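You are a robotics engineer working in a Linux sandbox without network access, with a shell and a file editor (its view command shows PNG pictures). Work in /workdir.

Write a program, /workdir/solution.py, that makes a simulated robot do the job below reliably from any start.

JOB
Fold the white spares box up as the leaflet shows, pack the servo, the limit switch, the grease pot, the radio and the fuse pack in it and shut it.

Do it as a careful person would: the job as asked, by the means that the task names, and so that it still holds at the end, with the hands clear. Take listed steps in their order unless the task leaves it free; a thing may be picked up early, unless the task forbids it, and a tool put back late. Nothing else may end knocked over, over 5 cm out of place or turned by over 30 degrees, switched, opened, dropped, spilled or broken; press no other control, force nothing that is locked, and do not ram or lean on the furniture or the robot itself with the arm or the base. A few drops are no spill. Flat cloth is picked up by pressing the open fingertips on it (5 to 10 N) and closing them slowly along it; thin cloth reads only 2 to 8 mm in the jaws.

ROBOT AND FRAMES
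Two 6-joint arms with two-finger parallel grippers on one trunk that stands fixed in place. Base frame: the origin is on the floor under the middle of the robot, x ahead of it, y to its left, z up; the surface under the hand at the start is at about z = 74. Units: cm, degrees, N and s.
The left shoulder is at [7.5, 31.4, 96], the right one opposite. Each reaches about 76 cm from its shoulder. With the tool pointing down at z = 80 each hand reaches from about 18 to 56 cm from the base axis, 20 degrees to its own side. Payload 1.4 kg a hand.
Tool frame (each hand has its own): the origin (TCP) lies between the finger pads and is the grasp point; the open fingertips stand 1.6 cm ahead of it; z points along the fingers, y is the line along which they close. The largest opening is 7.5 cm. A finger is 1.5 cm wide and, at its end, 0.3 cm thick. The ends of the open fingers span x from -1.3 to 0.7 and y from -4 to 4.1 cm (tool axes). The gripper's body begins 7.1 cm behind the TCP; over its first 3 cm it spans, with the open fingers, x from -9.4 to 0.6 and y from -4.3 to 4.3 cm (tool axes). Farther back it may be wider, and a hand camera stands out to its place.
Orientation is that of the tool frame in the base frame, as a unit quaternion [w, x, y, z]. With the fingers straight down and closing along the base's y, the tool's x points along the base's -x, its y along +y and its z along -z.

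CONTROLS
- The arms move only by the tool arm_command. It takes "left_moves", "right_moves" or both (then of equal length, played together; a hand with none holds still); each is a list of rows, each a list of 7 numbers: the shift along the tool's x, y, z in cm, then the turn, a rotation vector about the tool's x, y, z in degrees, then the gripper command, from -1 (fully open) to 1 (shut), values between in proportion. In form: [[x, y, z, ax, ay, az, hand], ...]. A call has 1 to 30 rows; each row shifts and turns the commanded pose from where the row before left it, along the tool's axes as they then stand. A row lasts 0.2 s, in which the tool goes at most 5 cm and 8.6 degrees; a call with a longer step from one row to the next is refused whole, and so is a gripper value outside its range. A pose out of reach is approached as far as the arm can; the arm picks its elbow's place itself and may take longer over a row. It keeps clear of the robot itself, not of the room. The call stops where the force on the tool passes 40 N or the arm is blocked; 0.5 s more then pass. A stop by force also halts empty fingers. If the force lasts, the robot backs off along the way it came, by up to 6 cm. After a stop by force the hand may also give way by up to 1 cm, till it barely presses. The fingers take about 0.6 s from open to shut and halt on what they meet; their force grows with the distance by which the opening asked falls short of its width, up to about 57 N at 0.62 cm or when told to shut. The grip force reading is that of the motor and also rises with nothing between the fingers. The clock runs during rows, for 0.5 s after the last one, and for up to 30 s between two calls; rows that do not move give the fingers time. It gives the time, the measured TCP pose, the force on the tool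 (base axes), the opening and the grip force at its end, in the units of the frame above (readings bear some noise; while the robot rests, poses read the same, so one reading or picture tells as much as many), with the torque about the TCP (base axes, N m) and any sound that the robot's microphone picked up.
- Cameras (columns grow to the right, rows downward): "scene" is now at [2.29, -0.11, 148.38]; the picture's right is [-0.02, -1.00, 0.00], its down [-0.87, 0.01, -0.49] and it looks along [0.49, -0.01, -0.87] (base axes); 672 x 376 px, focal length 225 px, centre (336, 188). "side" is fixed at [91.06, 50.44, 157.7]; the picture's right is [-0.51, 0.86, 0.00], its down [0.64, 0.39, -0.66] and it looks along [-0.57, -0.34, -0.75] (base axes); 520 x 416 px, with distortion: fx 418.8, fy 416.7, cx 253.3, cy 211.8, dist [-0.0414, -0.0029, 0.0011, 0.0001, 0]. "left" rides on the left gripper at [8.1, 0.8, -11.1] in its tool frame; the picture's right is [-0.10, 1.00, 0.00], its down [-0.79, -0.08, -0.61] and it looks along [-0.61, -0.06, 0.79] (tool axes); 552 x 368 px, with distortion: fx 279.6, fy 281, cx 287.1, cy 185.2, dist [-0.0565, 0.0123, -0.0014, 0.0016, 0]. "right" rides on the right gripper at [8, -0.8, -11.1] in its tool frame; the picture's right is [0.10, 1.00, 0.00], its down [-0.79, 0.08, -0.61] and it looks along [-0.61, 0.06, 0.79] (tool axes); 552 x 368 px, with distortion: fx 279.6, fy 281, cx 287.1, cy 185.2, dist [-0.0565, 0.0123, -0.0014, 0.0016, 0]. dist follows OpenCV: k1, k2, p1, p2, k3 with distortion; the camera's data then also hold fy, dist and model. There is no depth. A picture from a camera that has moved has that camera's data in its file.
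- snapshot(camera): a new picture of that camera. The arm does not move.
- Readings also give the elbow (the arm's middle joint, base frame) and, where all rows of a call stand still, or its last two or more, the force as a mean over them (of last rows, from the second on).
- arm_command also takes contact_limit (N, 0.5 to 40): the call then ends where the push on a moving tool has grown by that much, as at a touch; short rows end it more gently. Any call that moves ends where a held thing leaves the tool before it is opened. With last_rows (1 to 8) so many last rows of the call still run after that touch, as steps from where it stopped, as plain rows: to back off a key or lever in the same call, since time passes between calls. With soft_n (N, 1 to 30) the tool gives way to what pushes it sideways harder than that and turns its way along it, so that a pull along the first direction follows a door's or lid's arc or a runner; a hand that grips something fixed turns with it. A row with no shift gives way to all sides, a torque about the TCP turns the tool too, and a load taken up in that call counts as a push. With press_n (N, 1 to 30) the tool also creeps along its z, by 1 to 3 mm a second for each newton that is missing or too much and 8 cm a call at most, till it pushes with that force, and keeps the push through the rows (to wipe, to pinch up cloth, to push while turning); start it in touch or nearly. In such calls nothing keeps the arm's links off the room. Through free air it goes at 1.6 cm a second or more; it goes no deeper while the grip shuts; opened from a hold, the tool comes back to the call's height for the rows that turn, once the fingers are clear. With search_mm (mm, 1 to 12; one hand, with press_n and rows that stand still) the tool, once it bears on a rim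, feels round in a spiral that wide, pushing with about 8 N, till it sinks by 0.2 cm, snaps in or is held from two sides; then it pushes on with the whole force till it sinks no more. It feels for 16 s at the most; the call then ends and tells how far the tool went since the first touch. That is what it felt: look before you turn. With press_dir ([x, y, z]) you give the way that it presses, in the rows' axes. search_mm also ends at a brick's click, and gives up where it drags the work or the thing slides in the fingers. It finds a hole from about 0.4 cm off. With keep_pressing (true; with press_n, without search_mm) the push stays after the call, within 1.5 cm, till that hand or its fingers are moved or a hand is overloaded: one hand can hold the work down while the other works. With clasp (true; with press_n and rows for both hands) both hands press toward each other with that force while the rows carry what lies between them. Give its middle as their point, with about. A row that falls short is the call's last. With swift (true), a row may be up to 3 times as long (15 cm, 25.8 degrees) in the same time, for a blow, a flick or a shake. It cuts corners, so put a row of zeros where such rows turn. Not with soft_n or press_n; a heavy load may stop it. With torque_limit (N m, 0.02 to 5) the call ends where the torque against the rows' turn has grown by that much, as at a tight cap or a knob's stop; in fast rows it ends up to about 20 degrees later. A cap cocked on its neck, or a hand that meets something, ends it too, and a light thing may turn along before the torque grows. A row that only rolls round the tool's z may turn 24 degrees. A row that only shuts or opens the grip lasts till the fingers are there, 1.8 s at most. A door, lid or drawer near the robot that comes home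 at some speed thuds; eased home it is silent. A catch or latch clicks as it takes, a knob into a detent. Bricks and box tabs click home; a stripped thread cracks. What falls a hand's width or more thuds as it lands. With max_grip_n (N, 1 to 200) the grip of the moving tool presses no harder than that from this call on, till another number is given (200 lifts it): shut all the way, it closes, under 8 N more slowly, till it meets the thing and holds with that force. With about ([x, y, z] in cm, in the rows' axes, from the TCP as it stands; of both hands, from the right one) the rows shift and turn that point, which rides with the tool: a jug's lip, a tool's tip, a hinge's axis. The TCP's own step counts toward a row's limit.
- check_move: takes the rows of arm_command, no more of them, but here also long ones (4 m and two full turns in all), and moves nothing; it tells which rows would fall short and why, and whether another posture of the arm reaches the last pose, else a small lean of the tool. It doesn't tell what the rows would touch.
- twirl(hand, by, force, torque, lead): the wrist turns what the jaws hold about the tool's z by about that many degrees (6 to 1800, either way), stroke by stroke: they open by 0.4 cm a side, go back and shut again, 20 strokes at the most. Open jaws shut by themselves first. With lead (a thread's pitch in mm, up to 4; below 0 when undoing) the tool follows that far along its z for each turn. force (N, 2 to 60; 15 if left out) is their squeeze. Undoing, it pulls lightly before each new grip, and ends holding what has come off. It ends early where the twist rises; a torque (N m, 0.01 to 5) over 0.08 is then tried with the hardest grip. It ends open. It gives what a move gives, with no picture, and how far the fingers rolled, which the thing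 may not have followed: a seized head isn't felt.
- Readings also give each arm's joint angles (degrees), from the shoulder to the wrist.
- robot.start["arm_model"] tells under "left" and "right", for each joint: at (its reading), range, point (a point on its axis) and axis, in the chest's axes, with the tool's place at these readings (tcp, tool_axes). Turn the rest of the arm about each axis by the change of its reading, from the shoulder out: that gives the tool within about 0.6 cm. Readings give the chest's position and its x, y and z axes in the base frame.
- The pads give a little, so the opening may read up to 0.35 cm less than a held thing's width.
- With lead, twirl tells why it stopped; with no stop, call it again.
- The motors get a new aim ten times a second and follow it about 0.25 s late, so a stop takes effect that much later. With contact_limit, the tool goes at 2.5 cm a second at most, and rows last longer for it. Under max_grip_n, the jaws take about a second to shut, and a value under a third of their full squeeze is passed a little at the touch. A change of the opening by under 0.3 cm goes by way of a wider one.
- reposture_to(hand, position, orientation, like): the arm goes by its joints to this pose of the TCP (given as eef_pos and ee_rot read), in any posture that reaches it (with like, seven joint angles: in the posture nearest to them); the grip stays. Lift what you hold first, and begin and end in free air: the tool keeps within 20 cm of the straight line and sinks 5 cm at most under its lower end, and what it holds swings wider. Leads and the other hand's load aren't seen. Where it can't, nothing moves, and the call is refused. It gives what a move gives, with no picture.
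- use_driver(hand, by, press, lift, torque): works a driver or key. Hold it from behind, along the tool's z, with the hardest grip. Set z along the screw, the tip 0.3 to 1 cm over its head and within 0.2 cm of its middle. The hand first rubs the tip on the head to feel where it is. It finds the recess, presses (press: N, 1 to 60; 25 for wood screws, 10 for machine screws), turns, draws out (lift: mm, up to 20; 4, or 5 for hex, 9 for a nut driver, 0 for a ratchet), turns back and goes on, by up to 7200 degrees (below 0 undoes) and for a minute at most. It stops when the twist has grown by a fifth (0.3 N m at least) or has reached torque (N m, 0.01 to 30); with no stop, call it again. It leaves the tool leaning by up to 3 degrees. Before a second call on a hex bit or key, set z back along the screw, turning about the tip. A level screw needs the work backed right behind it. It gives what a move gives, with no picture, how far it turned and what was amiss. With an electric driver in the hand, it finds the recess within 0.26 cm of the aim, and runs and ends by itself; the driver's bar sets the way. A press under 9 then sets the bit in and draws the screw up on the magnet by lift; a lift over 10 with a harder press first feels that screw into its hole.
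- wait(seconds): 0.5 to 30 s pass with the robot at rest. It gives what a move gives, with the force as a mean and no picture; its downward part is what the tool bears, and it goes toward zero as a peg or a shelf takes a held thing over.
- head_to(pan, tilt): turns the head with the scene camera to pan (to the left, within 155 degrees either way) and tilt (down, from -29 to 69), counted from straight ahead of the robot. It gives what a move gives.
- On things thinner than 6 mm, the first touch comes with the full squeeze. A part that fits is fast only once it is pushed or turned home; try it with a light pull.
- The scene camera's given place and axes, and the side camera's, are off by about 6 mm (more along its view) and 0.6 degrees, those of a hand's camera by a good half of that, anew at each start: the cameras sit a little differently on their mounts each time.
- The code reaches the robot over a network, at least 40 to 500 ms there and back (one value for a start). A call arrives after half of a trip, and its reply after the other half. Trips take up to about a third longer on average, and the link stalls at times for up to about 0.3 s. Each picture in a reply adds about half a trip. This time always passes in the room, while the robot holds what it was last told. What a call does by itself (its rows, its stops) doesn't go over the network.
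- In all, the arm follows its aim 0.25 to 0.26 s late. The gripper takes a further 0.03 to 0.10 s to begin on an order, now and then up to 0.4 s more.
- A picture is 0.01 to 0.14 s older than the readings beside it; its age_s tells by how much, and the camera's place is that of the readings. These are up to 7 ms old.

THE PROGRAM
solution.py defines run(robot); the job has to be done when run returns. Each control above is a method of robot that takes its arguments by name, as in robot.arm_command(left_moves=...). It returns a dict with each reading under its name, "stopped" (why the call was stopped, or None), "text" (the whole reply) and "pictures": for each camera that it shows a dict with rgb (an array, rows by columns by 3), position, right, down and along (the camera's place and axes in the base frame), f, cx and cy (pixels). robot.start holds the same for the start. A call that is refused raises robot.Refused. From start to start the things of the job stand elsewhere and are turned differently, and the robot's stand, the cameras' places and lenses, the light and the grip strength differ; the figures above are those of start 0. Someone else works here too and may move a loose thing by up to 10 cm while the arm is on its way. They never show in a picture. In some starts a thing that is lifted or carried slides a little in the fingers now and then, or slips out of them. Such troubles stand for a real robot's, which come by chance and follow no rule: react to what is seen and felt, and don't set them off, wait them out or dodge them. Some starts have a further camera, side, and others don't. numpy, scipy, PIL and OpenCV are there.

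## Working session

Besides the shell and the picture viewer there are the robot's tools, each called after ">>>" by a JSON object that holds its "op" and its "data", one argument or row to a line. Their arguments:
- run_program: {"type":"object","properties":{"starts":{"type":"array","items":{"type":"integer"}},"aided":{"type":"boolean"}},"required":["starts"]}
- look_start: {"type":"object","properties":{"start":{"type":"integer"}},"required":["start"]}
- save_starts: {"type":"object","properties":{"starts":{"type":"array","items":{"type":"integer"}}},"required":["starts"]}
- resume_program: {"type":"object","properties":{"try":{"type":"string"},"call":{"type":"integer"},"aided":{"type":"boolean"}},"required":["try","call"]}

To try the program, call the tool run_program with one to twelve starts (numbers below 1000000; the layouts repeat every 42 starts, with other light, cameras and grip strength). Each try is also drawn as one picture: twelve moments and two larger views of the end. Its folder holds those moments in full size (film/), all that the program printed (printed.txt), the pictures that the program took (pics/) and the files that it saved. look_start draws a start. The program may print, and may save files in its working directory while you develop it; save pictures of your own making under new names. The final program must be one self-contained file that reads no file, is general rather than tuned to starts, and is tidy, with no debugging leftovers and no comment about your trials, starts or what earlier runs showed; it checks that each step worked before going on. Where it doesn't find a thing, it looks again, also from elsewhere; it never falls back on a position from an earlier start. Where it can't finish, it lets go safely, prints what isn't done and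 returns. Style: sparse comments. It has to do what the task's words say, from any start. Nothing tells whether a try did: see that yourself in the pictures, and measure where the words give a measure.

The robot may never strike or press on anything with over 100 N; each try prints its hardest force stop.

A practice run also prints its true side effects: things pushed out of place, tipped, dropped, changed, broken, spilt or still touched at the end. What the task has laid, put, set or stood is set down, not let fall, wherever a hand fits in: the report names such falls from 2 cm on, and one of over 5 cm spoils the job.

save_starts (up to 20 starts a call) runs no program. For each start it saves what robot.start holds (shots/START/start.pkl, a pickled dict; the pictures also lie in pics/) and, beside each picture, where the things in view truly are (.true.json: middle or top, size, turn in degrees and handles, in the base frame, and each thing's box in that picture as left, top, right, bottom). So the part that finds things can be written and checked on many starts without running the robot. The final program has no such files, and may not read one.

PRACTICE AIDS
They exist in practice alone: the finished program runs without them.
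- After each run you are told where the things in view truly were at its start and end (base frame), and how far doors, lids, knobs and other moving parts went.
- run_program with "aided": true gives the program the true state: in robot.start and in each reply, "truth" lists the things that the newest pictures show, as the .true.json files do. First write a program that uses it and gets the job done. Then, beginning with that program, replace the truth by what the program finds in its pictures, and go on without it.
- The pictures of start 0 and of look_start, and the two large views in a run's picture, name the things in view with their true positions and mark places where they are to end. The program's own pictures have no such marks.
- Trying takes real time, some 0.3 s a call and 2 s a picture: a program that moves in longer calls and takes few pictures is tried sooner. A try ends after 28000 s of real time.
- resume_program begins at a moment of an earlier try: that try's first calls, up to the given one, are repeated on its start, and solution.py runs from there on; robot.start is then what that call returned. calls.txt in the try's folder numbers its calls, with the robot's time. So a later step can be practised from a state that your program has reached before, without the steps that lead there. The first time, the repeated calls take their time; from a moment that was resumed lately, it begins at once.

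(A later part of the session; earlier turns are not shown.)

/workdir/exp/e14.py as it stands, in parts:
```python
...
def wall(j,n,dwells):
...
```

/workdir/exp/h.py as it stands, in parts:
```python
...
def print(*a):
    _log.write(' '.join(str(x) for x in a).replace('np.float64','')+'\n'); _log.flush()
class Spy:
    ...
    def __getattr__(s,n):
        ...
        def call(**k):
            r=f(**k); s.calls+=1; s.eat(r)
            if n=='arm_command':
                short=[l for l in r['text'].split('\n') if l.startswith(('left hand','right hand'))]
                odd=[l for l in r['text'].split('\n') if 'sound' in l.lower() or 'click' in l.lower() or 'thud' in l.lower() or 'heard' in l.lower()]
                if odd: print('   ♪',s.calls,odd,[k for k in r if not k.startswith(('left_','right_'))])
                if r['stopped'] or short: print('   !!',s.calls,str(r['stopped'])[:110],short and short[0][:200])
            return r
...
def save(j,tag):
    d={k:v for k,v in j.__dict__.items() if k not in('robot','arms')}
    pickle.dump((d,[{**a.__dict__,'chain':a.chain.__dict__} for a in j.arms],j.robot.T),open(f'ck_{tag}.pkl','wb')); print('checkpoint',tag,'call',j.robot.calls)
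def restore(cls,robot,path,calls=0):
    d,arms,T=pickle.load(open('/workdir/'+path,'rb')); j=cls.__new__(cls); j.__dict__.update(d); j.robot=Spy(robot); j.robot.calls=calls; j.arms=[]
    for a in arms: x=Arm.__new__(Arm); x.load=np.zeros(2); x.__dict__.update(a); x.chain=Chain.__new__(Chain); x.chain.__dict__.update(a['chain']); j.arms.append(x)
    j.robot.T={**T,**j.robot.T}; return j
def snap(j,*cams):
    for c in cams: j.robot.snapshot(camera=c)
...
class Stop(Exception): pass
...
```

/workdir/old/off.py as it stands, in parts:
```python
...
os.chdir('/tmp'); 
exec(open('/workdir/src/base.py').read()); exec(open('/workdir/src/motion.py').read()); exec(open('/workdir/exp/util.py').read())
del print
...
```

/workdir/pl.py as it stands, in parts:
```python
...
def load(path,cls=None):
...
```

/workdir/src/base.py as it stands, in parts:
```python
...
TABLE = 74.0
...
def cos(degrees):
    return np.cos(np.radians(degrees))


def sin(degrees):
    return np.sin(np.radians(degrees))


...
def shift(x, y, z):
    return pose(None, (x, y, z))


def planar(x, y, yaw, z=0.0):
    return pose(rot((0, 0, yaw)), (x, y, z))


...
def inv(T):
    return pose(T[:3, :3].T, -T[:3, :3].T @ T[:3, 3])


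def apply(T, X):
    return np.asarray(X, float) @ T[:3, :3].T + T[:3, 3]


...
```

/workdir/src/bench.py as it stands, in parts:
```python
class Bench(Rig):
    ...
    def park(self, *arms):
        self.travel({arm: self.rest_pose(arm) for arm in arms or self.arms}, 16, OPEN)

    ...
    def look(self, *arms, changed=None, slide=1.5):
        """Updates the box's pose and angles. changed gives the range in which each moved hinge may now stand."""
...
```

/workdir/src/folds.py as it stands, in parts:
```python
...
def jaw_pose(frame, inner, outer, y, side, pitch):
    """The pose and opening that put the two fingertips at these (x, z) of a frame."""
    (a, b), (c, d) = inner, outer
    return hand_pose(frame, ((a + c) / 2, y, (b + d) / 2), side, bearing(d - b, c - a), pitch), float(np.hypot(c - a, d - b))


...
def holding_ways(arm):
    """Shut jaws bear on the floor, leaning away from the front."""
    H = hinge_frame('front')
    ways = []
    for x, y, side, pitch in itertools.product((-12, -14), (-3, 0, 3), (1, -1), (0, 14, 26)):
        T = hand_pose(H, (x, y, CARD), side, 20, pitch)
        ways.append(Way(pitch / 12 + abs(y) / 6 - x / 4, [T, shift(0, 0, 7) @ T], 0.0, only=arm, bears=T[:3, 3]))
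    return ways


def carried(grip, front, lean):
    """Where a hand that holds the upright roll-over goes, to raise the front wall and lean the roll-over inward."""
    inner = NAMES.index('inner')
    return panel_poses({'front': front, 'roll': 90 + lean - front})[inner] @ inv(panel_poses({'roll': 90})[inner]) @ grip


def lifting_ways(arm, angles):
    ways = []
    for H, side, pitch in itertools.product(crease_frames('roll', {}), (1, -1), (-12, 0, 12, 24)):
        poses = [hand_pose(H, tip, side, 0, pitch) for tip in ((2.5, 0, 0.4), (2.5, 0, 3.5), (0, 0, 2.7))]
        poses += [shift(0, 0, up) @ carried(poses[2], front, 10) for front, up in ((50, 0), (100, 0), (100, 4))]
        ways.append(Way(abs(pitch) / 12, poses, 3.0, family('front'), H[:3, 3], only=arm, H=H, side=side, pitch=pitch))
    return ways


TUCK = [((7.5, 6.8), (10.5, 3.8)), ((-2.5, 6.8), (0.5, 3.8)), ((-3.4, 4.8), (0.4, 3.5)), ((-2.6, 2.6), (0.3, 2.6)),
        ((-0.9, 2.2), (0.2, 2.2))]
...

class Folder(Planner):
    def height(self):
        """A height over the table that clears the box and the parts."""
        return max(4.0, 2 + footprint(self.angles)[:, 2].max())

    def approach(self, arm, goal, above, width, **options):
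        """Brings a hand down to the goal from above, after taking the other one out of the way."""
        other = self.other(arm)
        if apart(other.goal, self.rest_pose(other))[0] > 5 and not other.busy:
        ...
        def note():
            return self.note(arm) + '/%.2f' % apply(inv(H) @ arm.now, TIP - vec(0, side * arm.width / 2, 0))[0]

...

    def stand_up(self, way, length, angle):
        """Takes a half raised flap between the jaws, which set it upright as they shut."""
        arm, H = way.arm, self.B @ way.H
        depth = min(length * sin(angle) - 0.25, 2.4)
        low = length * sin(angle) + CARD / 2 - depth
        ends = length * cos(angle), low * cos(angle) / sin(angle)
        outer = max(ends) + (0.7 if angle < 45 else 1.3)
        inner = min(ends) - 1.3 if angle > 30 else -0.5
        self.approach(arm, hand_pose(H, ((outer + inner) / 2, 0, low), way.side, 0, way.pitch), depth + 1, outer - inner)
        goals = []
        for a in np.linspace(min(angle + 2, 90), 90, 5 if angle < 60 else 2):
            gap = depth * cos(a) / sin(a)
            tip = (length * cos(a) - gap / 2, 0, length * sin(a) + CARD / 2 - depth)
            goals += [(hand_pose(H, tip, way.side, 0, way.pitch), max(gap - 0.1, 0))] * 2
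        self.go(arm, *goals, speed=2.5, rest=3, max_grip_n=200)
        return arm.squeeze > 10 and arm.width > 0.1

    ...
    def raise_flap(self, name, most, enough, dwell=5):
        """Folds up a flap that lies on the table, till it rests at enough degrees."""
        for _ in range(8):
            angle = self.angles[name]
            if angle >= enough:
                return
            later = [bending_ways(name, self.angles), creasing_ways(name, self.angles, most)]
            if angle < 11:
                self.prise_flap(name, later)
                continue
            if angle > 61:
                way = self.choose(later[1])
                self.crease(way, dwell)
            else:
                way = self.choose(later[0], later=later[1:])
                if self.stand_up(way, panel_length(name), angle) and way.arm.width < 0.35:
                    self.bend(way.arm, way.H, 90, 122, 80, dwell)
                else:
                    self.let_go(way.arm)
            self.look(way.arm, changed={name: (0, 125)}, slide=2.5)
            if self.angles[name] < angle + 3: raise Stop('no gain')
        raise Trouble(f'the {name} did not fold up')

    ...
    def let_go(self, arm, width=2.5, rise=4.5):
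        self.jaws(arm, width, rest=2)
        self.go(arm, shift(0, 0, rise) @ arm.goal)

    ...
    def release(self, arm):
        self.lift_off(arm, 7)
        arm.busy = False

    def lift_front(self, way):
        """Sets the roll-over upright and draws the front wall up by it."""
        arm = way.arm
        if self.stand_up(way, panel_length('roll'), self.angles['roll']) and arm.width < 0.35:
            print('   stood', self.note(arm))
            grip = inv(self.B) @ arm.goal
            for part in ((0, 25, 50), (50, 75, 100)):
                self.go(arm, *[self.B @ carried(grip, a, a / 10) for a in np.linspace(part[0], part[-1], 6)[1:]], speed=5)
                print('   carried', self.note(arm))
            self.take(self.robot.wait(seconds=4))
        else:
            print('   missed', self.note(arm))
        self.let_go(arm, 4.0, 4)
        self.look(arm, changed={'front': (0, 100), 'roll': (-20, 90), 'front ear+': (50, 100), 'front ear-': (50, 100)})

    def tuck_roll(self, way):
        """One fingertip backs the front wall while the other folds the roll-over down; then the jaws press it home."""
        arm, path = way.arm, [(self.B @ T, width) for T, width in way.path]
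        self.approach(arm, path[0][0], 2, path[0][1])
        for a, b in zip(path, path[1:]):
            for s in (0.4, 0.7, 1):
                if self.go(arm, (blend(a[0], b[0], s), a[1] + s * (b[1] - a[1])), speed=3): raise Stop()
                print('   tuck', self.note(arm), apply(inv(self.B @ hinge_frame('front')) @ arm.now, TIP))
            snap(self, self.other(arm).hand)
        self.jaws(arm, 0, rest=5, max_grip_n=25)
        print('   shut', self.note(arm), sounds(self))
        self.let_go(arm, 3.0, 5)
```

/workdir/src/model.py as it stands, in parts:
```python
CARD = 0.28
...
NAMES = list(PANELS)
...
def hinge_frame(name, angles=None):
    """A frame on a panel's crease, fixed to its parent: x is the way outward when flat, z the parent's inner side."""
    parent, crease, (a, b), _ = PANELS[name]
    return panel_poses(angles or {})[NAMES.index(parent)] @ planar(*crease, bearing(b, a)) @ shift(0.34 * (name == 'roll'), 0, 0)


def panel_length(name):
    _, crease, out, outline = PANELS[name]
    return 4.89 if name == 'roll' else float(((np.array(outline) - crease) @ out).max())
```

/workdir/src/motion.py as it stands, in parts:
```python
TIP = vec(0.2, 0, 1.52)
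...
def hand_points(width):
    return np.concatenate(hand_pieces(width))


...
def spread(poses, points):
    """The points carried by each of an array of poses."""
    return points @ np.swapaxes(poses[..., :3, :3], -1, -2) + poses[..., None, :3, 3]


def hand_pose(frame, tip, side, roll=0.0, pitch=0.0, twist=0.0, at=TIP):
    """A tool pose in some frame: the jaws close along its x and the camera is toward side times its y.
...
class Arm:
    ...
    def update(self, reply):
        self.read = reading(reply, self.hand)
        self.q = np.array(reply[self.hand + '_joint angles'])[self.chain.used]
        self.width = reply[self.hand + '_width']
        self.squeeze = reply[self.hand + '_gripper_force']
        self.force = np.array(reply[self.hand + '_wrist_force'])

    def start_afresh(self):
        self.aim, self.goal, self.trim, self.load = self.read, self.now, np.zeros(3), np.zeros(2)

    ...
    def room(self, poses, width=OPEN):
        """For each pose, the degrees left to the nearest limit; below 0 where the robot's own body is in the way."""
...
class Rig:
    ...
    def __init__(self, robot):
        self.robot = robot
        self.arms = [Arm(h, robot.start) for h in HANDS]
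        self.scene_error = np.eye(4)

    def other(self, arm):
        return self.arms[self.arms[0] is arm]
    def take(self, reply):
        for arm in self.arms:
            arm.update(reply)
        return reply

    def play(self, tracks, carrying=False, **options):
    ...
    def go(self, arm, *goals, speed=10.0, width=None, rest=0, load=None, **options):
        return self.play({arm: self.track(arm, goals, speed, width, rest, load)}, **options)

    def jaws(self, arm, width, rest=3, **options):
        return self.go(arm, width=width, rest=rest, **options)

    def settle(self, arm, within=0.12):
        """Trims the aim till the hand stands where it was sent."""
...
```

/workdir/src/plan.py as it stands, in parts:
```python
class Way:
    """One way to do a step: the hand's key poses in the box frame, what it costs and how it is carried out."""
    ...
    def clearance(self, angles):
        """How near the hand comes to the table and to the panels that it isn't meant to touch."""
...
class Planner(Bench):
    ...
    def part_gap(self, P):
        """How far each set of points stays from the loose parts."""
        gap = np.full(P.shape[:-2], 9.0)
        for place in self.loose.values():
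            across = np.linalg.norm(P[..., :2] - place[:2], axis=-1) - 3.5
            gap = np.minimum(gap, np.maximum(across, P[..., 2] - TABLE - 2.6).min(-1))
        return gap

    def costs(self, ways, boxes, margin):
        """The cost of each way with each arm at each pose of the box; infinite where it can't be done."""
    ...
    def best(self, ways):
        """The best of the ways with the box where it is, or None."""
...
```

>>> {"op": "resume_program", "data": {
  "try": "050_start13",
  "call": 484,
  "aided": true
}}

```text
start 13: the program ran to its end; ended at 812 s after 6 calls; force stops 0; side effects: none; picture: runs/051_start13/film.png
truly, at the start (base frame, cm): white spares box middle [41.7, 1.5, 74.1], turned 18.0 degrees; servo middle [62.0, -21.9, 75.0], turned 0.0 degrees; white spares box inside top [41.7, 1.7, 74.3], turned 18.0 degrees; limit switch middle [46.9, -24.4, 74.9], turned -113.0 degrees; grease pot middle [27.3, -25.6, 75.2], turned -82.0 degrees; radio middle [28.4, 48.6, 75.0], turned -118.0 degrees; fuse pack middle [50.3, 37.4, 75.1], turned 163.0 degrees; white spares box left front ear middle [34.8, -13.0, 74.1], turned to -0.0 degrees (shut 90.0, open 0.0); white spares box wall top middle [46.1, -12.2, 74.1], turned to -0.0 degrees (shut 90.0, open 0.0); white spares box inner wall middle [47.0, -14.8, 74.1], turned to 0.0 degrees (shut 90.0, open 0.0); white spares box front wall middle [45.3, -9.5, 74.1], turned to -0.0 degrees (shut 90.0, open 0.0); white spares box left side middle [31.2, -1.8, 74.1], turned to 0.0 degrees (shut 90.0, open 0.0); line sensor middle [34.0, -36.5, 75.8], turned -90.0 degrees; long spacer middle [45.0, -36.4, 76.3], turned -90.0 degrees; white spares box lid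 flap middle [31.6, 33.3, 74.1], turned to 0.0 degrees (shut 90.0, open 0.0); white spares box right front ear middle [55.9, -6.3, 74.1], turned to -0.0 degrees (shut 90.0, open 0.0)
truly, at the end (base frame, cm): white spares box middle [40.7, 0.5, 74.2], turned -27.0 degrees; servo middle [62.0, -21.9, 75.0], turned 0.0 degrees; white spares box inside top [40.8, 0.6, 74.3], turned -27.0 degrees; limit switch middle [46.9, -24.4, 74.9], turned -113.0 degrees; grease pot middle [27.3, -25.6, 75.2], turned -82.0 degrees; radio middle [28.4, 48.6, 75.0], turned -118.0 degrees; fuse pack middle [50.3, 37.4, 75.1], turned 163.0 degrees; battery cell middle [33.5, -48.0, 75.7], turned -90.0 degrees; gear motor middle [33.0, -54.5, 75.9], turned -90.0 degrees; battery cell middle [33.5, -42.5, 75.7], turned -90.0 degrees; line sensor middle [34.0, -36.5, 75.8], turned -90.0 degrees; parts board middle [38.5, -46.5, 75.0], turned -90.0 degrees; rover wheel middle [44.0, -55.5, 77.6], turned -172.0 degrees; long spacer middle [45.0, -49.0, 76.3], turned -90.0 degrees; long spacer middle [45.0, -44.8, 76.3], turned -90.0 degrees; long spacer middle [45.0, -40.6, 76.3], turned -90.0 degrees
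truly, parts that move: white spares box left front ear turns from 90 (shut) to 0 (open) degrees: -0 at the start, -0 to 95.1 on the way, 80 at the end; white spares box wall top turns from 90 (shut) to 0 (open) degrees: -0 at the start, -0 to 61.3 on the way, 33.9 at the end; white spares box inner wall turns from 90 (shut) to 0 (open) degrees: 0 at the start, 0 to 121.9 on the way, 74.1 at the end; white spares box front wall turns from 90 (shut) to 0 (open) degrees: -0 at the start, -0 to 90.8 on the way, 52.2 at the end; white spares box left side turns from 90 (shut) to 0 (open) degrees: 0 at the start, 0 to 87.7 on the way, 80.4 at the end; white spares box lid flap turns from 90 (shut) to 0 (open) degrees: 0 at the start, 0 to 0 on the way, 0 at the end; white spares box right front ear turns from 90 (shut) to 0 (open) degrees: -0 at the start, -0 to 90 on the way, 89.6 at the end; white spares box back wall turns from 90 (shut) to 0 (open) degrees: 0.1 at the start, -1 to 1.2 on the way, -0.1 at the end
```

```bash
cd /workdir; ./show -q; cut -c1-100 runs/051_start13/log.txt | head -3;  sed -E 's/(front|roll|side[+-]|(front|back) ear[+-])=[-0-9]+\/[-0-9]+\?? //g' runs/051_start13/log.txt
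```

```text
/workdir/runs/051_start13
aim-read left [0.25 0.27]
aim-read right [0.31 1.55]
STOP Trouble the box was not made out
aim-read left [0.25 0.27]
aim-read right [0.31 1.55]
STOP Trouble the box was not made out
```

```bash
cd /workdir; cat src/track.py src/scene.py; cat lk.py pl.py
```

```text
class View:
    """A picture, prepared for laying the box's outline on it. doubt is that of its pose, in degrees and cm."""

    def __init__(self, picture, doubt):
        self.picture, self.doubt = picture, doubt
        rgb = picture.rgb.astype(np.float32)
        grey = 0.5 * rgb.min(2) + 0.5 * rgb.mean(2)
        self.grey = cv2.GaussianBlur(grey, (0, 0), 0.7) / max(np.percentile(grey, 98), 60)
        dark = cv2.morphologyEx((self.grey < 0.36).astype(np.uint8), cv2.MORPH_OPEN, np.ones((9, 9)))
        self.covered = cv2.dilate(dark, np.ones((5, 5))).astype(np.float32)
        for ball in picture.balls:
            depth = apply(inv(picture.T), ball[:3])[2]
            if depth > 12:
                centre = np.clip(picture.project(ball[:3]), -2000, 2000).astype(int)
                cv2.circle(self.covered, tuple(map(int, centre)), int(picture.K[0, 0] * ball[3] / depth), 1.0, -1)

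    def features(self, C, angles, among=None):
        return Features(self, C, angles, among)


class Features:
    """The rim points that should show from the camera pose C (box frame), and how they lie in the picture."""

    def __init__(self, view, C, angles, among):
        self.view, picture = view, view.picture
        poses = panel_poses(angles)
        eye = C[:3, 3]
        height = np.einsum('ni,ni->n', eye - poses[:, :3, 3], poses[:, :3, 2]) - CARD / 2
        face = np.sign(height)
        T = poses[RIM_PANEL]
        sight = eye - np.einsum('nij,nj->ni', T[:, :3, :3], RIM_PLACE) - T[:, :3, 3]
        far = np.linalg.norm(sight, axis=1)
        out = np.einsum('nij,nj->ni', T[:, :3, :3], RIM_OUT)
        grazed = np.abs(height[RIM_PANEL]) < 0.1 * far
        flute = grazed & (RIM_BEYOND < 0) & ((out * sight).sum(1) > 0.4 * far)
        place = RIM_PLACE + np.outer(face[RIM_PANEL] * ~flute, (0, 0, CARD / 2))
        X = np.einsum('nij,nj->ni', T[:, :3, :3], place) + T[:, :3, 3]
        fold = np.einsum('ni,ni->n', T[:, :3, 2], poses[RIM_BEYOND][:, :3, 2])
        edge = (RIM_BEYOND < 0) | (face[RIM_PANEL] != face[RIM_BEYOND]) & (fold < 0.8)
        line = ~edge & (fold > 0.97) & (RIM_BEYOND > RIM_PANEL) & (face[RIM_PANEL] > 0)
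        keep = ((edge | line) & ~grazed | flute) & (apply(inv(C), X)[:, 2] > 0.45 * far)
        if among is not None:
            keep &= np.isin(RIM_PANEL, [NAMES.index(n) for n in among])
        uv = picture.project(X, C)
        h, w = view.grey.shape
        k = np.flatnonzero(keep & (uv > 3).all(1) & (uv < (w - 4, h - 4)).all(1))
        k = k[~hidden(X[k], RIM_PANEL[k], eye, poses)]
        self.panel, self.place, self.X, self.uv, self.line = RIM_PANEL[k], place[k], X[k], uv[k], line[k]
        self.flute, self.scale = flute[k], picture.K[0, 0] / far[k]
        t = picture.project(self.X + 0.05 * np.cross(out[k], T[k, :3, 2]), C) - self.uv
        n = np.c_[-t[:, 1], t[:, 0]] / (np.linalg.norm(t, axis=1)[:, None] + 1e-9)
        self.normal = n * np.where(((picture.project(self.X + 0.05 * out[k], C) - self.uv) * n).sum(1) < 0, -1, 1)[:, None]

    def response(self, offsets):
        """How much each point looks like its edge or crease, at offsets along the normal; nan where covered."""
        if len(self.uv) == 0:
            return np.zeros((0, len(offsets)))

        def sample(image, Q, outside):
            return cv2.remap(image, Q.astype(np.float32), None, cv2.INTER_LINEAR, borderValue=outside)

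        Q = self.uv[:, None] + offsets[None, :, None] * self.normal[:, None]
        step = np.select([self.line, self.flute], [np.clip(0.35 * self.scale, 1.5, 6), 0.14 * self.scale + 1.5], 1.3)
        inner, middle, outer = (sample(self.view.grey, Q + s * (self.normal * step[:, None])[:, None], np.nan) for s in (-1, 0, 1))
        dip = np.minimum(inner, outer) - middle
        e = np.select([self.line[:, None], self.flute[:, None]], [3 * dip, dip], inner - outer)
        bright = np.where(self.flute[:, None], np.maximum(inner, outer), inner) > 0.42
        return np.where(sample(self.view.covered, Q, 1.0) > 0, np.nan, np.where(bright, e, 0))

    def evidence(self, slack=2.0):
        e = self.response(np.linspace(-slack, slack, 5))
        return float((np.clip(e[~np.isnan(e).any(1)].max(1) / 0.12, 0, 1) - 0.35).sum()) if len(e) else 0.0

    def match(self, reach):
        """Keeps the points that have an edge within reach pixels, and notes where it is."""
        offsets = np.arange(-reach, reach + 0.1, 0.5)
        e = self.response(offsets)
        seen = ~np.isnan(e[:, len(offsets) // 2])
        self.expected = np.bincount(self.panel[seen & ~self.line], minlength=len(NAMES))
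        e = np.nan_to_num(e)
        j = (np.minimum(e, 0.4) * (1 - 0.5 * np.abs(offsets) / reach)).argmax(1)
        for _ in range(3):
            j = np.clip(j, 1, len(offsets) - 2)
            around = np.take_along_axis(e, j[:, None] + np.arange(-1, 2), 1)
            middle, j = j, j + around.argmax(1) - 1
        bend = np.minimum(around[:, 0] + around[:, 2] - 2 * around[:, 1], -1e-6)
        offset = offsets[middle] + 0.5 * np.clip((around[:, 0] - around[:, 2]) / (2 * bend), -1, 1)
        ok = seen & (around[:, 1] > 0.05) & (j == middle)
        self.goal = (self.uv + offset[:, None] * self.normal)[ok]
        self.weight = (np.clip(around[:, 1] / 0.2, 0.3, 1) * np.where(self.line, 0.5, 1))[ok]
        self.panel, self.place, self.normal, self.line = self.panel[ok], self.place[ok], self.normal[ok], self.line[ok]
        return self

    def misses(self, C, poses):
        T = poses[self.panel]
        X = np.einsum('nij,nj->ni', T[:, :3, :3], self.place) + T[:, :3, 3]
        return ((self.view.picture.project(X, C) - self.goal) * self.normal).sum(1)


class Fit:
    """The box laid on some views: its pose B, its hinge angles, and how well they agree.

    doubts gives, for the hinges that may change, by how many degrees; slide the same in cm for the box.
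    """

    def __init__(self, views, B, angles, doubts=None, slide=2.0, reaches=(8, 5, 3, 3), among=None):
        free = list(doubts or {})
        sigma = np.r_[0.3, 0.3, 3 * slide, slide, slide, 0.05, [doubts[n] for n in free],
                      np.repeat([d for v in views for d in v.doubt], 3)]

        def state(x):
            cameras = [v.picture.T @ nudge(e) for v, e in zip(views, x[6 + len(free):].reshape(-1, 6))]
            return B @ nudge(x), {**angles, **{n: angles[n] + d for n, d in zip(free, x[6:])}}, cameras

        def misses(x):
            B1, angles1, cameras = state(x)
            poses = panel_poses(angles1)
            return np.concatenate([f.misses(inv(B1) @ C, poses) for f, C in zip(found, cameras)] + [2 * x / sigma])

        x = np.zeros(len(sigma))
        for reach in reaches:
            B1, angles1, cameras = state(x)
            found = [v.features(inv(B1) @ C, angles1, among).match(reach) for v, C in zip(views, cameras)]
            weight = np.concatenate([f.weight for f in found])
            n = len(weight)
            r = r0 = misses(x)
            J = np.array([(misses(x + 0.01 * d) - r0) / 0.01 for d in np.eye(len(x))]).T
            for width in np.geomspace(reach, max(0.25 * reach, 0.8), 5):
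                w = np.r_[weight / (1 + (r[:n] / width) ** 2) ** 2, np.ones(len(x))]
                H = J.T @ (J * w[:, None])
                step = -np.linalg.solve(H, J.T @ (w * r0))
                r = r0 + J @ step
            x = x + step
        self.B, self.angles, self.cameras = state(x)
        self.covariance = 4 * np.linalg.inv(H)
        self.spread = dict(zip(free, np.sqrt(np.diag(self.covariance))[6:]))
        good = (np.abs(r[:n]) < 1.3) & ~np.concatenate([f.line for f in found])
        self.good = np.bincount(np.concatenate([f.panel for f in found])[good], minlength=len(NAMES))
        self.expected = sum(f.expected for f in found)
        self.merit = self.good.sum() - 0.35 * self.expected.sum()

    def share(self, names=NAMES, least=30):
        k = [NAMES.index(n) for n in names]
        return self.good[k].sum() / max(self.expected[k].sum(), least)


def best_offsets(views, B, angles, moves, steps, among=None, count=3):
    """Tries every sum of three small moves of the box, each times its steps; returns the best poses."""
    grid = np.stack(np.meshgrid(*steps, indexing='ij'), -1)
    total = np.zeros(grid.shape[:3])
    for view in views:
        f = view.features(inv(B) @ view.picture.T, angles, among)
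        if len(f.uv) < 8:
            continue
        J = np.array([((view.picture.project(apply(m(0.1) @ B, f.X)) - f.uv) * f.normal).sum(1) / 0.1 for m in moves])
        reach = int(min(np.abs(J).T.dot([np.abs(s).max() for s in steps]).max(), 120)) + 2
        e = np.nan_to_num(f.response(np.arange(-reach, reach + 1.0)))
        e = ndimage.maximum_filter1d(np.clip(e / 0.2, 0, 1), 5, axis=1) * np.where(f.line, 0.3, 1)[:, None]
        for i, layer in enumerate(grid):
            at = np.clip(np.rint(layer @ J).astype(int) + reach, 0, 2 * reach)
            total[i] += e[np.arange(len(e)), at].sum(-1)
    peaks = sorted(map(tuple, np.argwhere(total == ndimage.maximum_filter(total, 5))), key=lambda p: -total[p])
    return [moves[0](grid[p][0]) @ moves[1](grid[p][1]) @ moves[2](grid[p][2]) @ B for p in peaks[:count]]


def slid_poses(views, B, angles, cm, degrees, among):
    moves = [lambda d: shift(d, 0, 0), lambda d: shift(0, d, 0), lambda d: turn_about(B[:3, 3], (0, 0, d))]
    steps = np.linspace(-cm, cm, 21)
    return best_offsets(views, B, angles, moves, [steps, steps, np.linspace(-degrees, degrees, 15)], among)


def best_angle(views, B, angles, name, low, high, among):
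    """The angle of one hinge that the panels among bear out best."""
    tried = np.arange(low, high + 1, 2.0)
    merit = [sum(v.features(inv(B) @ v.picture.T, {**angles, name: a}, among).evidence() for v in views)
             for a in tried]
    return tried[np.argmax(ndimage.gaussian_filter1d(merit, 0.7))]


XS, YS = np.arange(5, 90, 0.5), np.arange(-70, 80, 0.5)


def blank_mask(B, xs, ys, angles=None):
    """The box's footprint on a grid."""
    mask = np.zeros((len(xs), len(ys)), np.uint8)
    for name, T in zip(NAMES, panel_poses(angles or {})):
        P = apply(B @ T, [(*p, 0) for p in PANELS[name][3]])
        corners = np.c_[(P[:, 1] - ys[0]) / (ys[1] - ys[0]), (P[:, 0] - xs[0]) / (xs[1] - xs[0])]
        cv2.fillPoly(mask, [np.rint(8 * corners).astype(np.int32)], 1, shift=3)
    return mask


def blank_guesses(picture, count=4):
    """The likeliest poses of the flat blank in a picture of the whole table."""
    image, seen = picture.from_above(XS, YS, TABLE + CARD)
    pale = image.min(2)
    white = np.percentile(pale[30:110, 80:220], 92)
    signs = np.where(seen & (pale > 0.33 * white), np.clip((pale / white - 0.8) * 8, -1, 1), 0).astype(np.float32)
    span = np.arange(-40, 40.1, 0.5)
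    signs = np.pad(signs, len(span) // 2)
    found = []
    for yaw in range(-180, 180, 4):
        inside = blank_mask(planar(0, 0, yaw), span, span)
        border = cv2.dilate(inside, np.ones((11, 11))) - inside
        core = cv2.erode(inside, np.ones((11, 11)))
        kernel = (inside - 0.7 * core - border).astype(np.float32)
        merit = cv2.matchTemplate(signs, kernel, cv2.TM_CCORR)
        i, j = np.unravel_index(merit.argmax(), merit.shape)
        found.append((merit[i, j], XS[i], YS[j], yaw))
    guesses = []
    for _, x, y, yaw in sorted(found, reverse=True):
        B = planar(x, y, yaw, TABLE)
        if all(apart(B, other)[0] > 4 or apart(B, other)[1] > 10 for other in guesses):
            guesses.append(B)
    return guesses[:count]


def table_edge(picture, B):
    """How far ahead of the robot the table begins."""
    image, seen = picture.from_above(XS, YS, TABLE)
    blank = blank_mask(B, XS, YS)
    ring = cv2.dilate(blank, np.ones((17, 17))) > cv2.dilate(blank, np.ones((7, 7)))
    colour = np.median(image[ring & seen & (XS > B[0, 3] - 5)[:, None]], axis=0)
    level = image.sum(2) / colour.sum()
    tint = np.abs(image / (image.sum(2, keepdims=True) + 1) - colour / colour.sum()).max(2)
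    table = (tint < 0.025) & (level > 0.65) & (level < 1.25)
    usable = seen & (cv2.dilate(blank, np.ones((5, 5))) == 0) & (np.abs(YS - B[1, 3]) < 35)
    share = (table & usable).sum(1) / np.maximum(usable.sum(1), 1)
    rise = [share[i:i + 6].mean() - share[i - 6:i].mean() if 6 <= i and XS[i] < B[0, 3] else -1 for i in range(len(XS))]
    return float(XS[np.argmax(rise)])
exec(open('/workdir/off.py').read())
for f in ('motion','calib','bench'): exec(open(f'/workdir/src/{f}.py').read())
def load(path):
    d=pickle.load(open(path,'rb')); vs=[]
    for p,doubt in d['views']:
        P=Picture.__new__(Picture); P.balls=[]; P.__dict__.update(p); vs.append(View(P,doubt))
    j=Bench.__new__(Bench); j.B=d['B']; j.angles=d['angles']; return j,vs,d
def crop(view,B,im,scale):
    if view.picture.rgb.shape[1]!=672: return im.rotate(180)
    c=view.picture.project(apply(B,(0,6,0)))*scale; return im.crop((int(c[0]-138*scale),int(c[1]-92*scale),int(c[0]+138*scale),int(c[1]+92*scale))).resize((552,368))
def show(paths,out='/workdir/v/a.png',cols=4,scale=0.7,raw=False):
    ims=[];lab=[]
    for p in paths:
        j,vs,d=load(p); fit=j.interpret(vs,d['changed'],d['slide'])
        for v,C in zip(vs,fit.cameras):
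            s=2 if v.picture.rgb.shape[1]==672 else 1
            ims.append(crop(v,fit.B,draw(v,inv(fit.B)@(C if not raw else shift(0,0,-500)),fit.angles,s),s)); lab.append(p[-7:-4])
    mont(ims,cols,out,labels=lab,scale=scale)

def table(paths):
    for p in paths:
        j,vs,d=load(p); t=time.time(); fit=j.interpret(vs,d['changed'],d['slide']); T=d['T']
        print(p[-22:],'B %.1f %.1f %.1f'%(fit.B[0,3],fit.B[1,3],yaw_of(fit.B)),T.get('box',[[0,0],0])[0][:2],T.get('box',[0,0])[1],' '.join(f"{n}={a:.0f}/{T.get(n,-99):.0f}"+(f'~{fit.spread[n]:.1f}s{fit.share(family(n),12):.2f}' if n in d['changed'] else '') for n,a in fit.angles.items() if abs(a)>2 or abs(T.get(n,0))>2),'share %.2f %.1fs'%(fit.share(),time.time()-t))
if __name__=='__main__':
    if sys.argv[1]=='-t': table(sys.argv[2:])
    else: show(sys.argv[1:],cols=2 if len(sys.argv)<5 else 4,scale=1 if len(sys.argv)<5 else 0.7)
import sys,os
os.chdir('/tmp')
for f in 'base model track scene motion calib bench plan folds items job'.split():
    if os.path.exists(f'/workdir/src/{f}.py'): exec(compile(open(f'/workdir/src/{f}.py').read(),f,'exec'))
import pickle,time
np.set_printoptions(precision=2, suppress=True, linewidth=200)
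def load(path,cls=None):
    cls=cls or Folder
    d,arms,T=pickle.load(open('/workdir/'+path,'rb')); j=cls.__new__(cls); j.__dict__.update(d); j.arms=[]
    for a in arms: x=Arm.__new__(Arm); x.load=np.zeros(2); x.__dict__.update(a); x.chain=Chain.__new__(Chain); x.chain.__dict__.update(a['chain']); j.arms.append(x)
    j.T=T
    def slide(goal): print('slide',j.B[:2,3],yaw_of(j.B),'->',goal[:2,3],yaw_of(goal)); j.B=goal
    j.slide_box=slide
    return j
```

```bash
cd /workdir; python3 - <<'EOF'
s=open('src/folds.py').read()
a=s.index("TUCK = ["); b=s.index("class Folder")
s=s[:a]+'''def tucking_tips():
    """The (x, z) of the fingertip that folds the roll-over down, and of the one that backs the front wall."""
    tips = [((7.5, 6.8), (11, 2.6)), ((0.5, 6.9), (4.4, 2.4)), ((-2.3, 6.7), (0.8, 3))]
    for a in range(72, 172, 7):
        x, z = -0.2 - 3.3 * sin(a), 5.4 + 3.3 * cos(a)
        tips.append(((x, z), (0.6 if a < 120 else 0.35, np.clip(z - 0.5, 2.2, 3.2))))
    return tips + [((-0.95, 2.7), (0.2, 2.7))]


def tucking_ways(arm):
    """The jaws fold the roll-over down near one end; then the hand leans along the wall and its body bears on the top."""
    H = hinge_frame('front')
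    ways = []
    for side, pitch in itertools.product((1, -1), (-15, 0, 12)):
        path = [jaw_pose(H, *tips, 4.5 * side, side, pitch) for tips in tucking_tips()]
        seat = hand_pose(H, (-0.35, 4.5 * side, 3.3), side, 0, -30)
        poses = [path[k][0] for k in (0, 1, 2, 8, -1)] + [seat] + [shift(0, 0, 6) @ T for T in (path[0][0], seat)]
        ways.append(Way(abs(pitch) / 12, poses, 4.2, NAMES, only=arm, path=path, seat=seat))
    return ways


'''+s[b:]
a=s.index("    def tuck_roll")
s=s[:a]+'''    def tuck_roll(self, way):
        """Folds the roll-over down over the ears and presses its tabs into their slots. Tells whether they clicked."""
        arm, path = way.arm, [(self.B @ T, width) for T, width in way.path]
        self.heard = ''
        self.approach(arm, path[0][0], 2, path[0][1])
        self.go(arm, *path[1:3], speed=4, max_grip_n=200)
        self.settle(arm)
        for goal in path[3:]:
            self.go(arm, goal, speed=3)
            for _ in range(4):
                if max(arm.force[2], arm.squeeze) < 19:
                    break
                self.take(self.robot.wait(seconds=3))
            print('   tuck', self.note(arm), apply(inv(self.B @ hinge_frame('front')) @ arm.now, TIP), _)
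        self.go(arm, (self.B @ way.seat, 1.2), speed=5)
        self.settle(arm)
        self.jaws(arm, 0, rest=6, max_grip_n=10)
        print('   shut', self.note(arm), apply(inv(self.B @ hinge_frame('front')) @ arm.now, TIP))
        down = [float(x) for x in -arm.read[2, :3]]
        for force in (26, 30):
            if self.heard.count('click') < 2:
                self.go(arm, rest=24, press_n=force, press_dir=down)
                print('   pressed', self.note(arm), apply(inv(self.B @ hinge_frame('front')) @ arm.now, TIP), self.heard, self.robot.last['text'][:300])
                arm.start_afresh()
        self.let_go(arm, 3.0, 7)
        return 'click' in self.heard
'''
s=s.replace("itertools.product((-12, -14), (-3, 0, 3), (1, -1), (0, 14, 26)):\n        T = hand_pose(H, (x, y, CARD), side, 20, pitch)\n        ways.append(Way(pitch / 12 + abs(y) / 6 - x / 4,","itertools.product((-14, -15.5), (-3, 0, 3), (1, -1), (0, 14, 26)):\n        T = hand_pose(H, (x, y, CARD), side, 26, pitch)\n        ways.append(Way(pitch / 12 + abs(y) / 6 + (x + 16) / 2,")
s=s.replace("carried(poses[2], front, 10)","carried(poses[2], front, 0)").replace("carried(grip, a, a / 10)","carried(grip, a, 0)")
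s=s.replace("length * sin(a) + CARD / 2 - depth)\n            goals","length * sin(a) + CARD / 2 - depth + rise * sin(a))\n            goals").replace("def stand_up(self, way, length, angle):","def stand_up(self, way, length, angle, rise=0.0):")
s=s.replace("self.stand_up(way, panel_length('roll'), self.angles['roll'])","self.stand_up(way, panel_length('roll'), self.angles['roll'], 0.5)")
s=s.replace("            if self.angles[name] < angle + 3: raise Stop('no gain')\n","")
open('src/folds.py','w').write(s)
s=open('src/motion.py').read()
s=s.replace("        self.scene_error = np.eye(4)\n","        self.scene_error = np.eye(4)\n        self.heard = ''\n")
s=s.replace("            arm.update(reply)\n        return reply","            arm.update(reply)\n        self.heard += reply.get('heard') or ''\n        return reply")
open('src/motion.py','w').write(s)
s=open('exp/h.py').read()
s=s.replace("j=cls.__new__(cls); j.__dict__.update(d);","j=cls.__new__(cls); j.heard=''; j.__dict__.update(d);")
s=s.replace("if odd: print('   ♪',s.calls,odd,[k for k in r if not k.startswith(('left_','right_'))])","if odd: print('   ♪',s.calls,odd)")
open('exp/h.py','w').write(s)
EOF
cat > exp/e26.py <<'EOF'
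@guarded
def run(robot):
    j=restore(Folder,robot,'runs/050_start13/ck_seated.pkl',484); L,R=j.arms
    for a in j.arms: a.update(j.robot.last)
    j.angles.update(front=52,roll=108); R.busy=False
    j.watch=('front','top','inner','front ear-','side-')
    ok=j.tuck_roll(j.best(tucking_ways(R)))
    j.release(L); j.angles.update(front=90,roll=180); j.park()
    if not ok: return
    j.look(); save(j,'front')
    todo=['wing+','wing-','flap']
    for n in todo:
        j.watch=(n,'lid','back'); j.raise_flap(n,160,84)
        save(j,n)
    j.park(); j.look(); snap(j,'side'); save(j,'flaps')
EOF
./b2 exp/e26.py
cat > lg <<'EOF'
#!/bin/bash
# latest log without the box-body angles
d=${1:-$(ls -d /workdir/runs/* | sort | tail -1)}; echo $d
sed -E 's/(front|roll|side[+-]|(front|back) ear[+-])=[-0-9]+\/[-0-9]+\?? //g' $d/log.txt | cut -c1-${W:-330}; grep -A30 Traceback $d/printed.txt | tail -12
EOF
chmod +x lg
```

```text
(no output)
```

>>> {"op": "resume_program", "data": {
  "try": "050_start13",
  "call": 484,
  "aided": true
}}

```text
start 13: the program crashed; ended at 805 s after 0 calls; force stops 0; side effects: spares lid is still touched; picture: runs/052_start13/film.png
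truly, at the start (base frame, cm): white spares box middle [41.7, 1.5, 74.1], turned 18.0 degrees; servo middle [62.0, -21.9, 75.0], turned 0.0 degrees; white spares box inside top [41.7, 1.7, 74.3], turned 18.0 degrees; limit switch middle [46.9, -24.4, 74.9], turned -113.0 degrees; grease pot middle [27.3, -25.6, 75.2], turned -82.0 degrees; radio middle [28.4, 48.6, 75.0], turned -118.0 degrees; fuse pack middle [50.3, 37.4, 75.1], turned 163.0 degrees; white spares box left front ear middle [34.8, -13.0, 74.1], turned to -0.0 degrees (shut 90.0, open 0.0); white spares box wall top middle [46.1, -12.2, 74.1], turned to -0.0 degrees (shut 90.0, open 0.0); white spares box inner wall middle [47.0, -14.8, 74.1], turned to 0.0 degrees (shut 90.0, open 0.0); white spares box front wall middle [45.3, -9.5, 74.1], turned to -0.0 degrees (shut 90.0, open 0.0); white spares box left side middle [31.2, -1.8, 74.1], turned to 0.0 degrees (shut 90.0, open 0.0); line sensor middle [34.0, -36.5, 75.8], turned -90.0 degrees; long spacer middle [45.0, -36.4, 76.3], turned -90.0 degrees; white spares box lid flap middle [31.6, 33.3, 74.1], turned to 0.0 degrees (shut 90.0, open 0.0); white spares box right front ear middle [55.9, -6.3, 74.1], turned to -0.0 degrees (shut 90.0, open 0.0)
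truly, at the end (base frame, cm): white spares box middle [40.7, 0.5, 74.2], turned -27.0 degrees; servo middle [62.0, -21.9, 75.0], turned 0.0 degrees; white spares box inside top [40.8, 0.6, 74.3], turned -27.0 degrees; limit switch middle [46.9, -24.4, 74.9], turned -113.0 degrees; grease pot middle [27.3, -25.6, 75.2], turned -82.0 degrees; radio middle [28.4, 48.6, 75.0], turned -118.0 degrees; fuse pack middle [50.3, 37.4, 75.1], turned 163.0 degrees; white spares box back wall middle [46.0, 10.8, 74.2], turned to -0.1 degrees (shut 90.0, open 0.0); white spares box inner wall middle [36.2, -8.4, 79.5], turned to 74.1 degrees (shut 90.0, open 0.0); white spares box lid middle [51.0, 20.7, 74.1], turned to 0.1 degrees (shut 90.0, open 0.0); white spares box left front ear middle [31.0, -5.1, 77.1], turned to 80.0 degrees (shut 90.0, open 0.0); white spares box wall top middle [35.2, -10.4, 78.4], turned to 33.9 degrees (shut 90.0, open 0.0); white spares box left back ear middle [39.3, 12.4, 77.0], turned to 64.2 degrees (shut 90.0, open 0.0); white spares box right back ear middle [50.8, 6.1, 77.0], turned to 74.9 degrees (shut 90.0, open 0.0); white spares box front wall middle [35.9, -9.1, 76.1], turned to 52.2 degrees (shut 90.0, open 0.0); white spares box left side middle [32.6, 4.5, 76.6], turned to 80.4 degrees (shut 90.0, open 0.0)
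truly, parts that move: white spares box left front ear turns from 90 (shut) to 0 (open) degrees: -0 at the start, -0 to 80 on the way, 80 at the end; white spares box wall top turns from 90 (shut) to 0 (open) degrees: -0 at the start, -0 to 33.9 on the way, 33.9 at the end; white spares box inner wall turns from 90 (shut) to 0 (open) degrees: 0 at the start, 0 to 74.1 on the way, 74.1 at the end; white spares box front wall turns from 90 (shut) to 0 (open) degrees: -0 at the start, -0 to 52.2 on the way, 52.2 at the end; white spares box left side turns from 90 (shut) to 0 (open) degrees: 0 at the start, 0 to 80.4 on the way, 80.4 at the end; white spares box lid flap turns from 90 (shut) to 0 (open) degrees: 0 at the start, 0 to 0 on the way, 0 at the end; white spares box right front ear turns from 90 (shut) to 0 (open) degrees: -0 at the start, -0 to -0 on the way, -0 at the end; white spares box back wall turns from 90 (shut) to 0 (open) degrees: -0.1 at the start, -0.1 to -0.1 on the way, -0.1 at the end
Traceback (most recent call last):
  File "solution.py", line 1495, in run
    try: f(robot)
         ~^^^^^^^
  File "solution.py", line 1530, in run
    ok=j.tuck_roll(j.best(tucking_ways(R)))
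  File "solution.py", line 1408, in tuck_roll
    arm, path = way.arm, [(self.B @ T, width) for T, width in way.path]
                ^^^^^^^
AttributeError: 'NoneType' object has no attribute 'arm'
```

```bash
cd /workdir; ./lg
```

```text
/workdir/runs/052_start13
  File "<frozen runpy>", line 88, in _run_code
  File "solution.py", line 1495, in run
    try: f(robot)
         ~^^^^^^^
  File "solution.py", line 1530, in run
    ok=j.tuck_roll(j.best(tucking_ways(R)))
  File "solution.py", line 1408, in tuck_roll
    arm, path = way.arm, [(self.B @ T, width) for T, width in way.path]
                ^^^^^^^
AttributeError: 'NoneType' object has no attribute 'arm'
```

```bash
cd /workdir; cat > /tmp/t.py <<'EOF'
exec(open('/workdir/pl.py').read())
j=load('runs/050_start13/ck_seated.pkl'); L,R=j.arms
j.angles.update(front=0,roll=20)
for w in tucking_ways(R): print(R.room(j.B@w.poses,w.width), j.part_gap(spread(j.B@w.poses,hand_points(w.width))).min(), w.clearance(j.angles))
j.loose={}; j.edge=0
steps={'lift':lifting_ways(R,j.angles),'hold':holding_ways(L),'tuck':tucking_ways(R)}
steps={k:[w for w in v if w.clearance(j.angles)>0.7] for k,v in steps.items()}; print({k:len(v) for k,v in steps.items()})
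xs=np.arange(30,54,2)
print('x',xs)
for yaw in (-60,-45,-30,-15,0,15,30):
  print('yaw %4d'%yaw,end=' ')
  for y in (-10,-5,0,5,10,15):
    boxes=np.array([planar(x,y,yaw,TABLE) for x in xs]); ok={k:np.isfinite(j.costs(v,boxes,5).min((1,2))) for k,v in steps.items()}
    print('y%d:'%y+''.join('#' if a and b and c else 't' if not c else 'l' if not a else 'h' for a,b,c in zip(*ok.values())),end=' ')
  print()
EOF
python3 /tmp/t.py
```

```text
[-20.81  -2.88  -0.72   7.8    8.61  13.46 -20.81  13.46] 3.5018810739226267 1.1438170241872798
[-16.84  -3.21   1.14   0.53   2.64  13.46 -16.84  13.46] 3.2718088438253465 1.1438170241872798
[-34.96 -16.17 -10.1   -6.73  -3.02  13.46 -34.96  13.46] 2.8429284744370937 1.1438170241872798
[-2.7   9.86 15.44 26.76 32.15 26.39 -2.7  17.03] 3.3205881776075996 0.8265056217426157
[-12.4    0.2    5.75  16.1   20.29  26.39 -11.47  17.03] 3.539698007642441 0.8265056217426157
[-20.2   -7.66  -2.07   8.93  12.53  26.39 -17.14  17.03] 3.298871109359146 0.8265056217426157
{'lift': 24, 'hold': 10, 'tuck': 6}
x [30 32 34 36 38 40 42 44 46 48 50 52]
yaw  -60 y-10:tttttttttttt y-5:tttttttttttt y0:tttttttttttt y5:ttttttttttht y10:tttttttttttt y15:tttttttttttt 
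yaw  -45 y-10:ttttttttt#hh y-5:ttttttttt##h y0:ttttttttt### y5:ttttttttt### y10:tttttttt#ltt y15:tttttttttttt 
yaw  -30 y-10:ttttttt##ttt y-5:ttttttt##ttt y0:ttttttt##ttt y5:ttttttt#t#tt y10:ttttttt####l y15:tttt####lltt 
yaw  -15 y-10:tttt###ttttt y-5:tttt##tttttt y0:tttt##tttttt y5:tttt#ttttttt y10:tttttttttttt y15:tttttttttttt 
yaw    0 y-10:#####ttttttt y-5:####tttttttt y0:###ttttttttt y5:##tttttttttt y10:#ttttttttttt y15:tttttttttttt 
yaw   15 y-10:t##ttttttttt y-5:##tttttttttt y0:httttttttttt y5:tttttttttttt y10:tttttttttttt y15:tttttttttttt 
yaw   30 y-10:##tttttttttt y-5:tttttttttttt y0:tttttttttttt y5:tttttttttttt y10:tttttttttttt y15:tttttttttttt 
```

```bash
cd /workdir; python3 - <<'EOF'
s=open('src/folds.py').read()
s=s.replace("tips = [((7.5, 6.8), (11, 2.6)), ((0.5, 6.9), (4.4, 2.4)), ((-2.3, 6.7), (0.8, 3))]\n    for a in range(72, 172, 7):","tips = [((8, 6.9), (9, 6.9)), ((0, 6.9), (6, 3)), ((-2.9, 6.8), (2.8, 2.7)), ((-3.2, 6.5), (0.9, 3.3))]\n    for a in range(79, 172, 7):")
s=s.replace("for k in (0, 1, 2, 8, -1)] + [seat] + [shift(0, 0, 6) @ T for T in (path[0][0], seat)]","for k in (0, 1, 2, 3, 8, -1)] + [seat, shift(0, 0, 3) @ path[0][0], shift(0, 0, 5) @ seat]")
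s=s.replace("self.go(arm, *path[1:3], speed=4","self.go(arm, *path[1:4], speed=4").replace("for goal in path[3:]:","for goal in path[4:]:")
s=s.replace("itertools.product((1, -1), (-15, 0, 12)):\n        path = [jaw_pose(H, *tips, 4.5","itertools.product((1, -1), (-24, -12, 0, 12, 24)):\n        path = [jaw_pose(H, *tips, 4.5")
open('src/folds.py','w').write(s)
EOF
sed -i 's/^for w in tucking_ways(R): print.*/print(R.chain.lo,R.chain.hi)\nfor w in tucking_ways(R): print(R.room(j.B@w.poses,w.width), w.clearance(j.angles))\nprint(R.chain.inverse(j.B@tucking_ways(R)[7].poses)[0])/' /tmp/t.py; python3 /tmp/t.py
```

```text
[-148.  -88.    2.  -88.    2. -118.] [173. 118. 175.  88. 178. 118.]
[ 6.34  9.36  7.43  5.39 11.35 11.66 13.46  6.34 13.46] 1.1438170241872798
[ 1.15  3.03  5.88  6.96  6.49  7.51 13.46  1.15 13.46] 1.1438170241872798
[-4.69 -5.13 -1.57 -0.31  0.53  2.64 13.46 -4.69 13.46] 1.1438170241872798
[-11.16 -15.47 -11.35 -10.01  -6.73  -3.02  13.46 -11.16  13.46] 1.1438170241872798
[-18.19 -28.12 -23.9  -22.77 -15.51  -9.59  13.46 -18.19  13.46] 1.1438170241872798
[24.05 20.33 24.94 26.21 34.25 32.43 26.39 24.05 18.69] 0.8265056217426157
[13.55 11.08 15.78 17.13 24.43 29.62 26.39 17.07 18.69] 0.8265056217426157
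[ 4.22  3.57  8.41  9.85 16.1  20.29 26.39  9.68 18.69] 0.8265056217426157
[-3.54 -4.42  0.28  1.63  8.93 12.53 26.39  0.27 18.69] 0.8265056217426157
[ -9.38 -10.69  -5.79  -4.29   1.43   5.12  26.39  -9.38  18.69] 0.8265056217426157
[[ 30.09  16.46 123.42  40.12  90.    57.01]
 [ 24.87  14.55 144.73  -6.34  70.3   56.57]
 [ 27.82  18.97 141.55 -10.95  70.3   60.14]
 [ 28.44  20.24 141.27 -14.21  69.53  61.42]
 [ 34.23  25.91 121.66  17.13  81.73  62.26]
 [ 37.48  35.82 104.87  39.31  90.    64.39]
 [ 26.98  53.72  83.46  61.61  66.17  49.9 ]
 [ 30.09  12.77 120.17  47.06  90.    57.01]
 [ 26.98  47.97  81.51  69.31  66.17  49.9 ]]
{'lift': 24, 'hold': 10, 'tuck': 10}
x [30 32 34 36 38 40 42 44 46 48 50 52]
yaw  -60 y-10:tttttt#hhhhh y-5:tttttt##hhhh y0:ttttt####hhh y5:ttttt#####hh y10:ttttt#####hl y15:tttttt###ltt 
yaw  -45 y-10:ttttt#####hh y-5:ttttt######h y0:ttt######### y5:ttt######### y10:ttt######llt y15:ttt####ltttt 
yaw  -30 y-10:tttt#####ttt y-5:tttt#####ttt y0:tttt#####ttt y5:tt########tt y10:tt#########l y15:tt######lltt 
yaw  -15 y-10:tt#####ttttt y-5:tt#####ttttt y0:tt####tttttt y5:tt###ttttttt y10:t###tttttttt y15:t####ttttttt 
yaw    0 y-10:#####ttttttt y-5:####tttttttt y0:####tttttttt y5:##tttttttttt y10:#ttttttttttt y15:tttttttttttt 
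yaw   15 y-10:###ttttttttt y-5:##tttttttttt y0:httttttttttt y5:tttttttttttt y10:tttttttttttt y15:tttttttttttt 
yaw   30 y-10:##tttttttttt y-5:#ttttttttttt y0:tttttttttttt y5:tttttttttttt y10:tttttttttttt y15:tttttttttttt 
```

```bash
cd /workdir; ./b2 exp/e26.py
```

```text
(no output)
```

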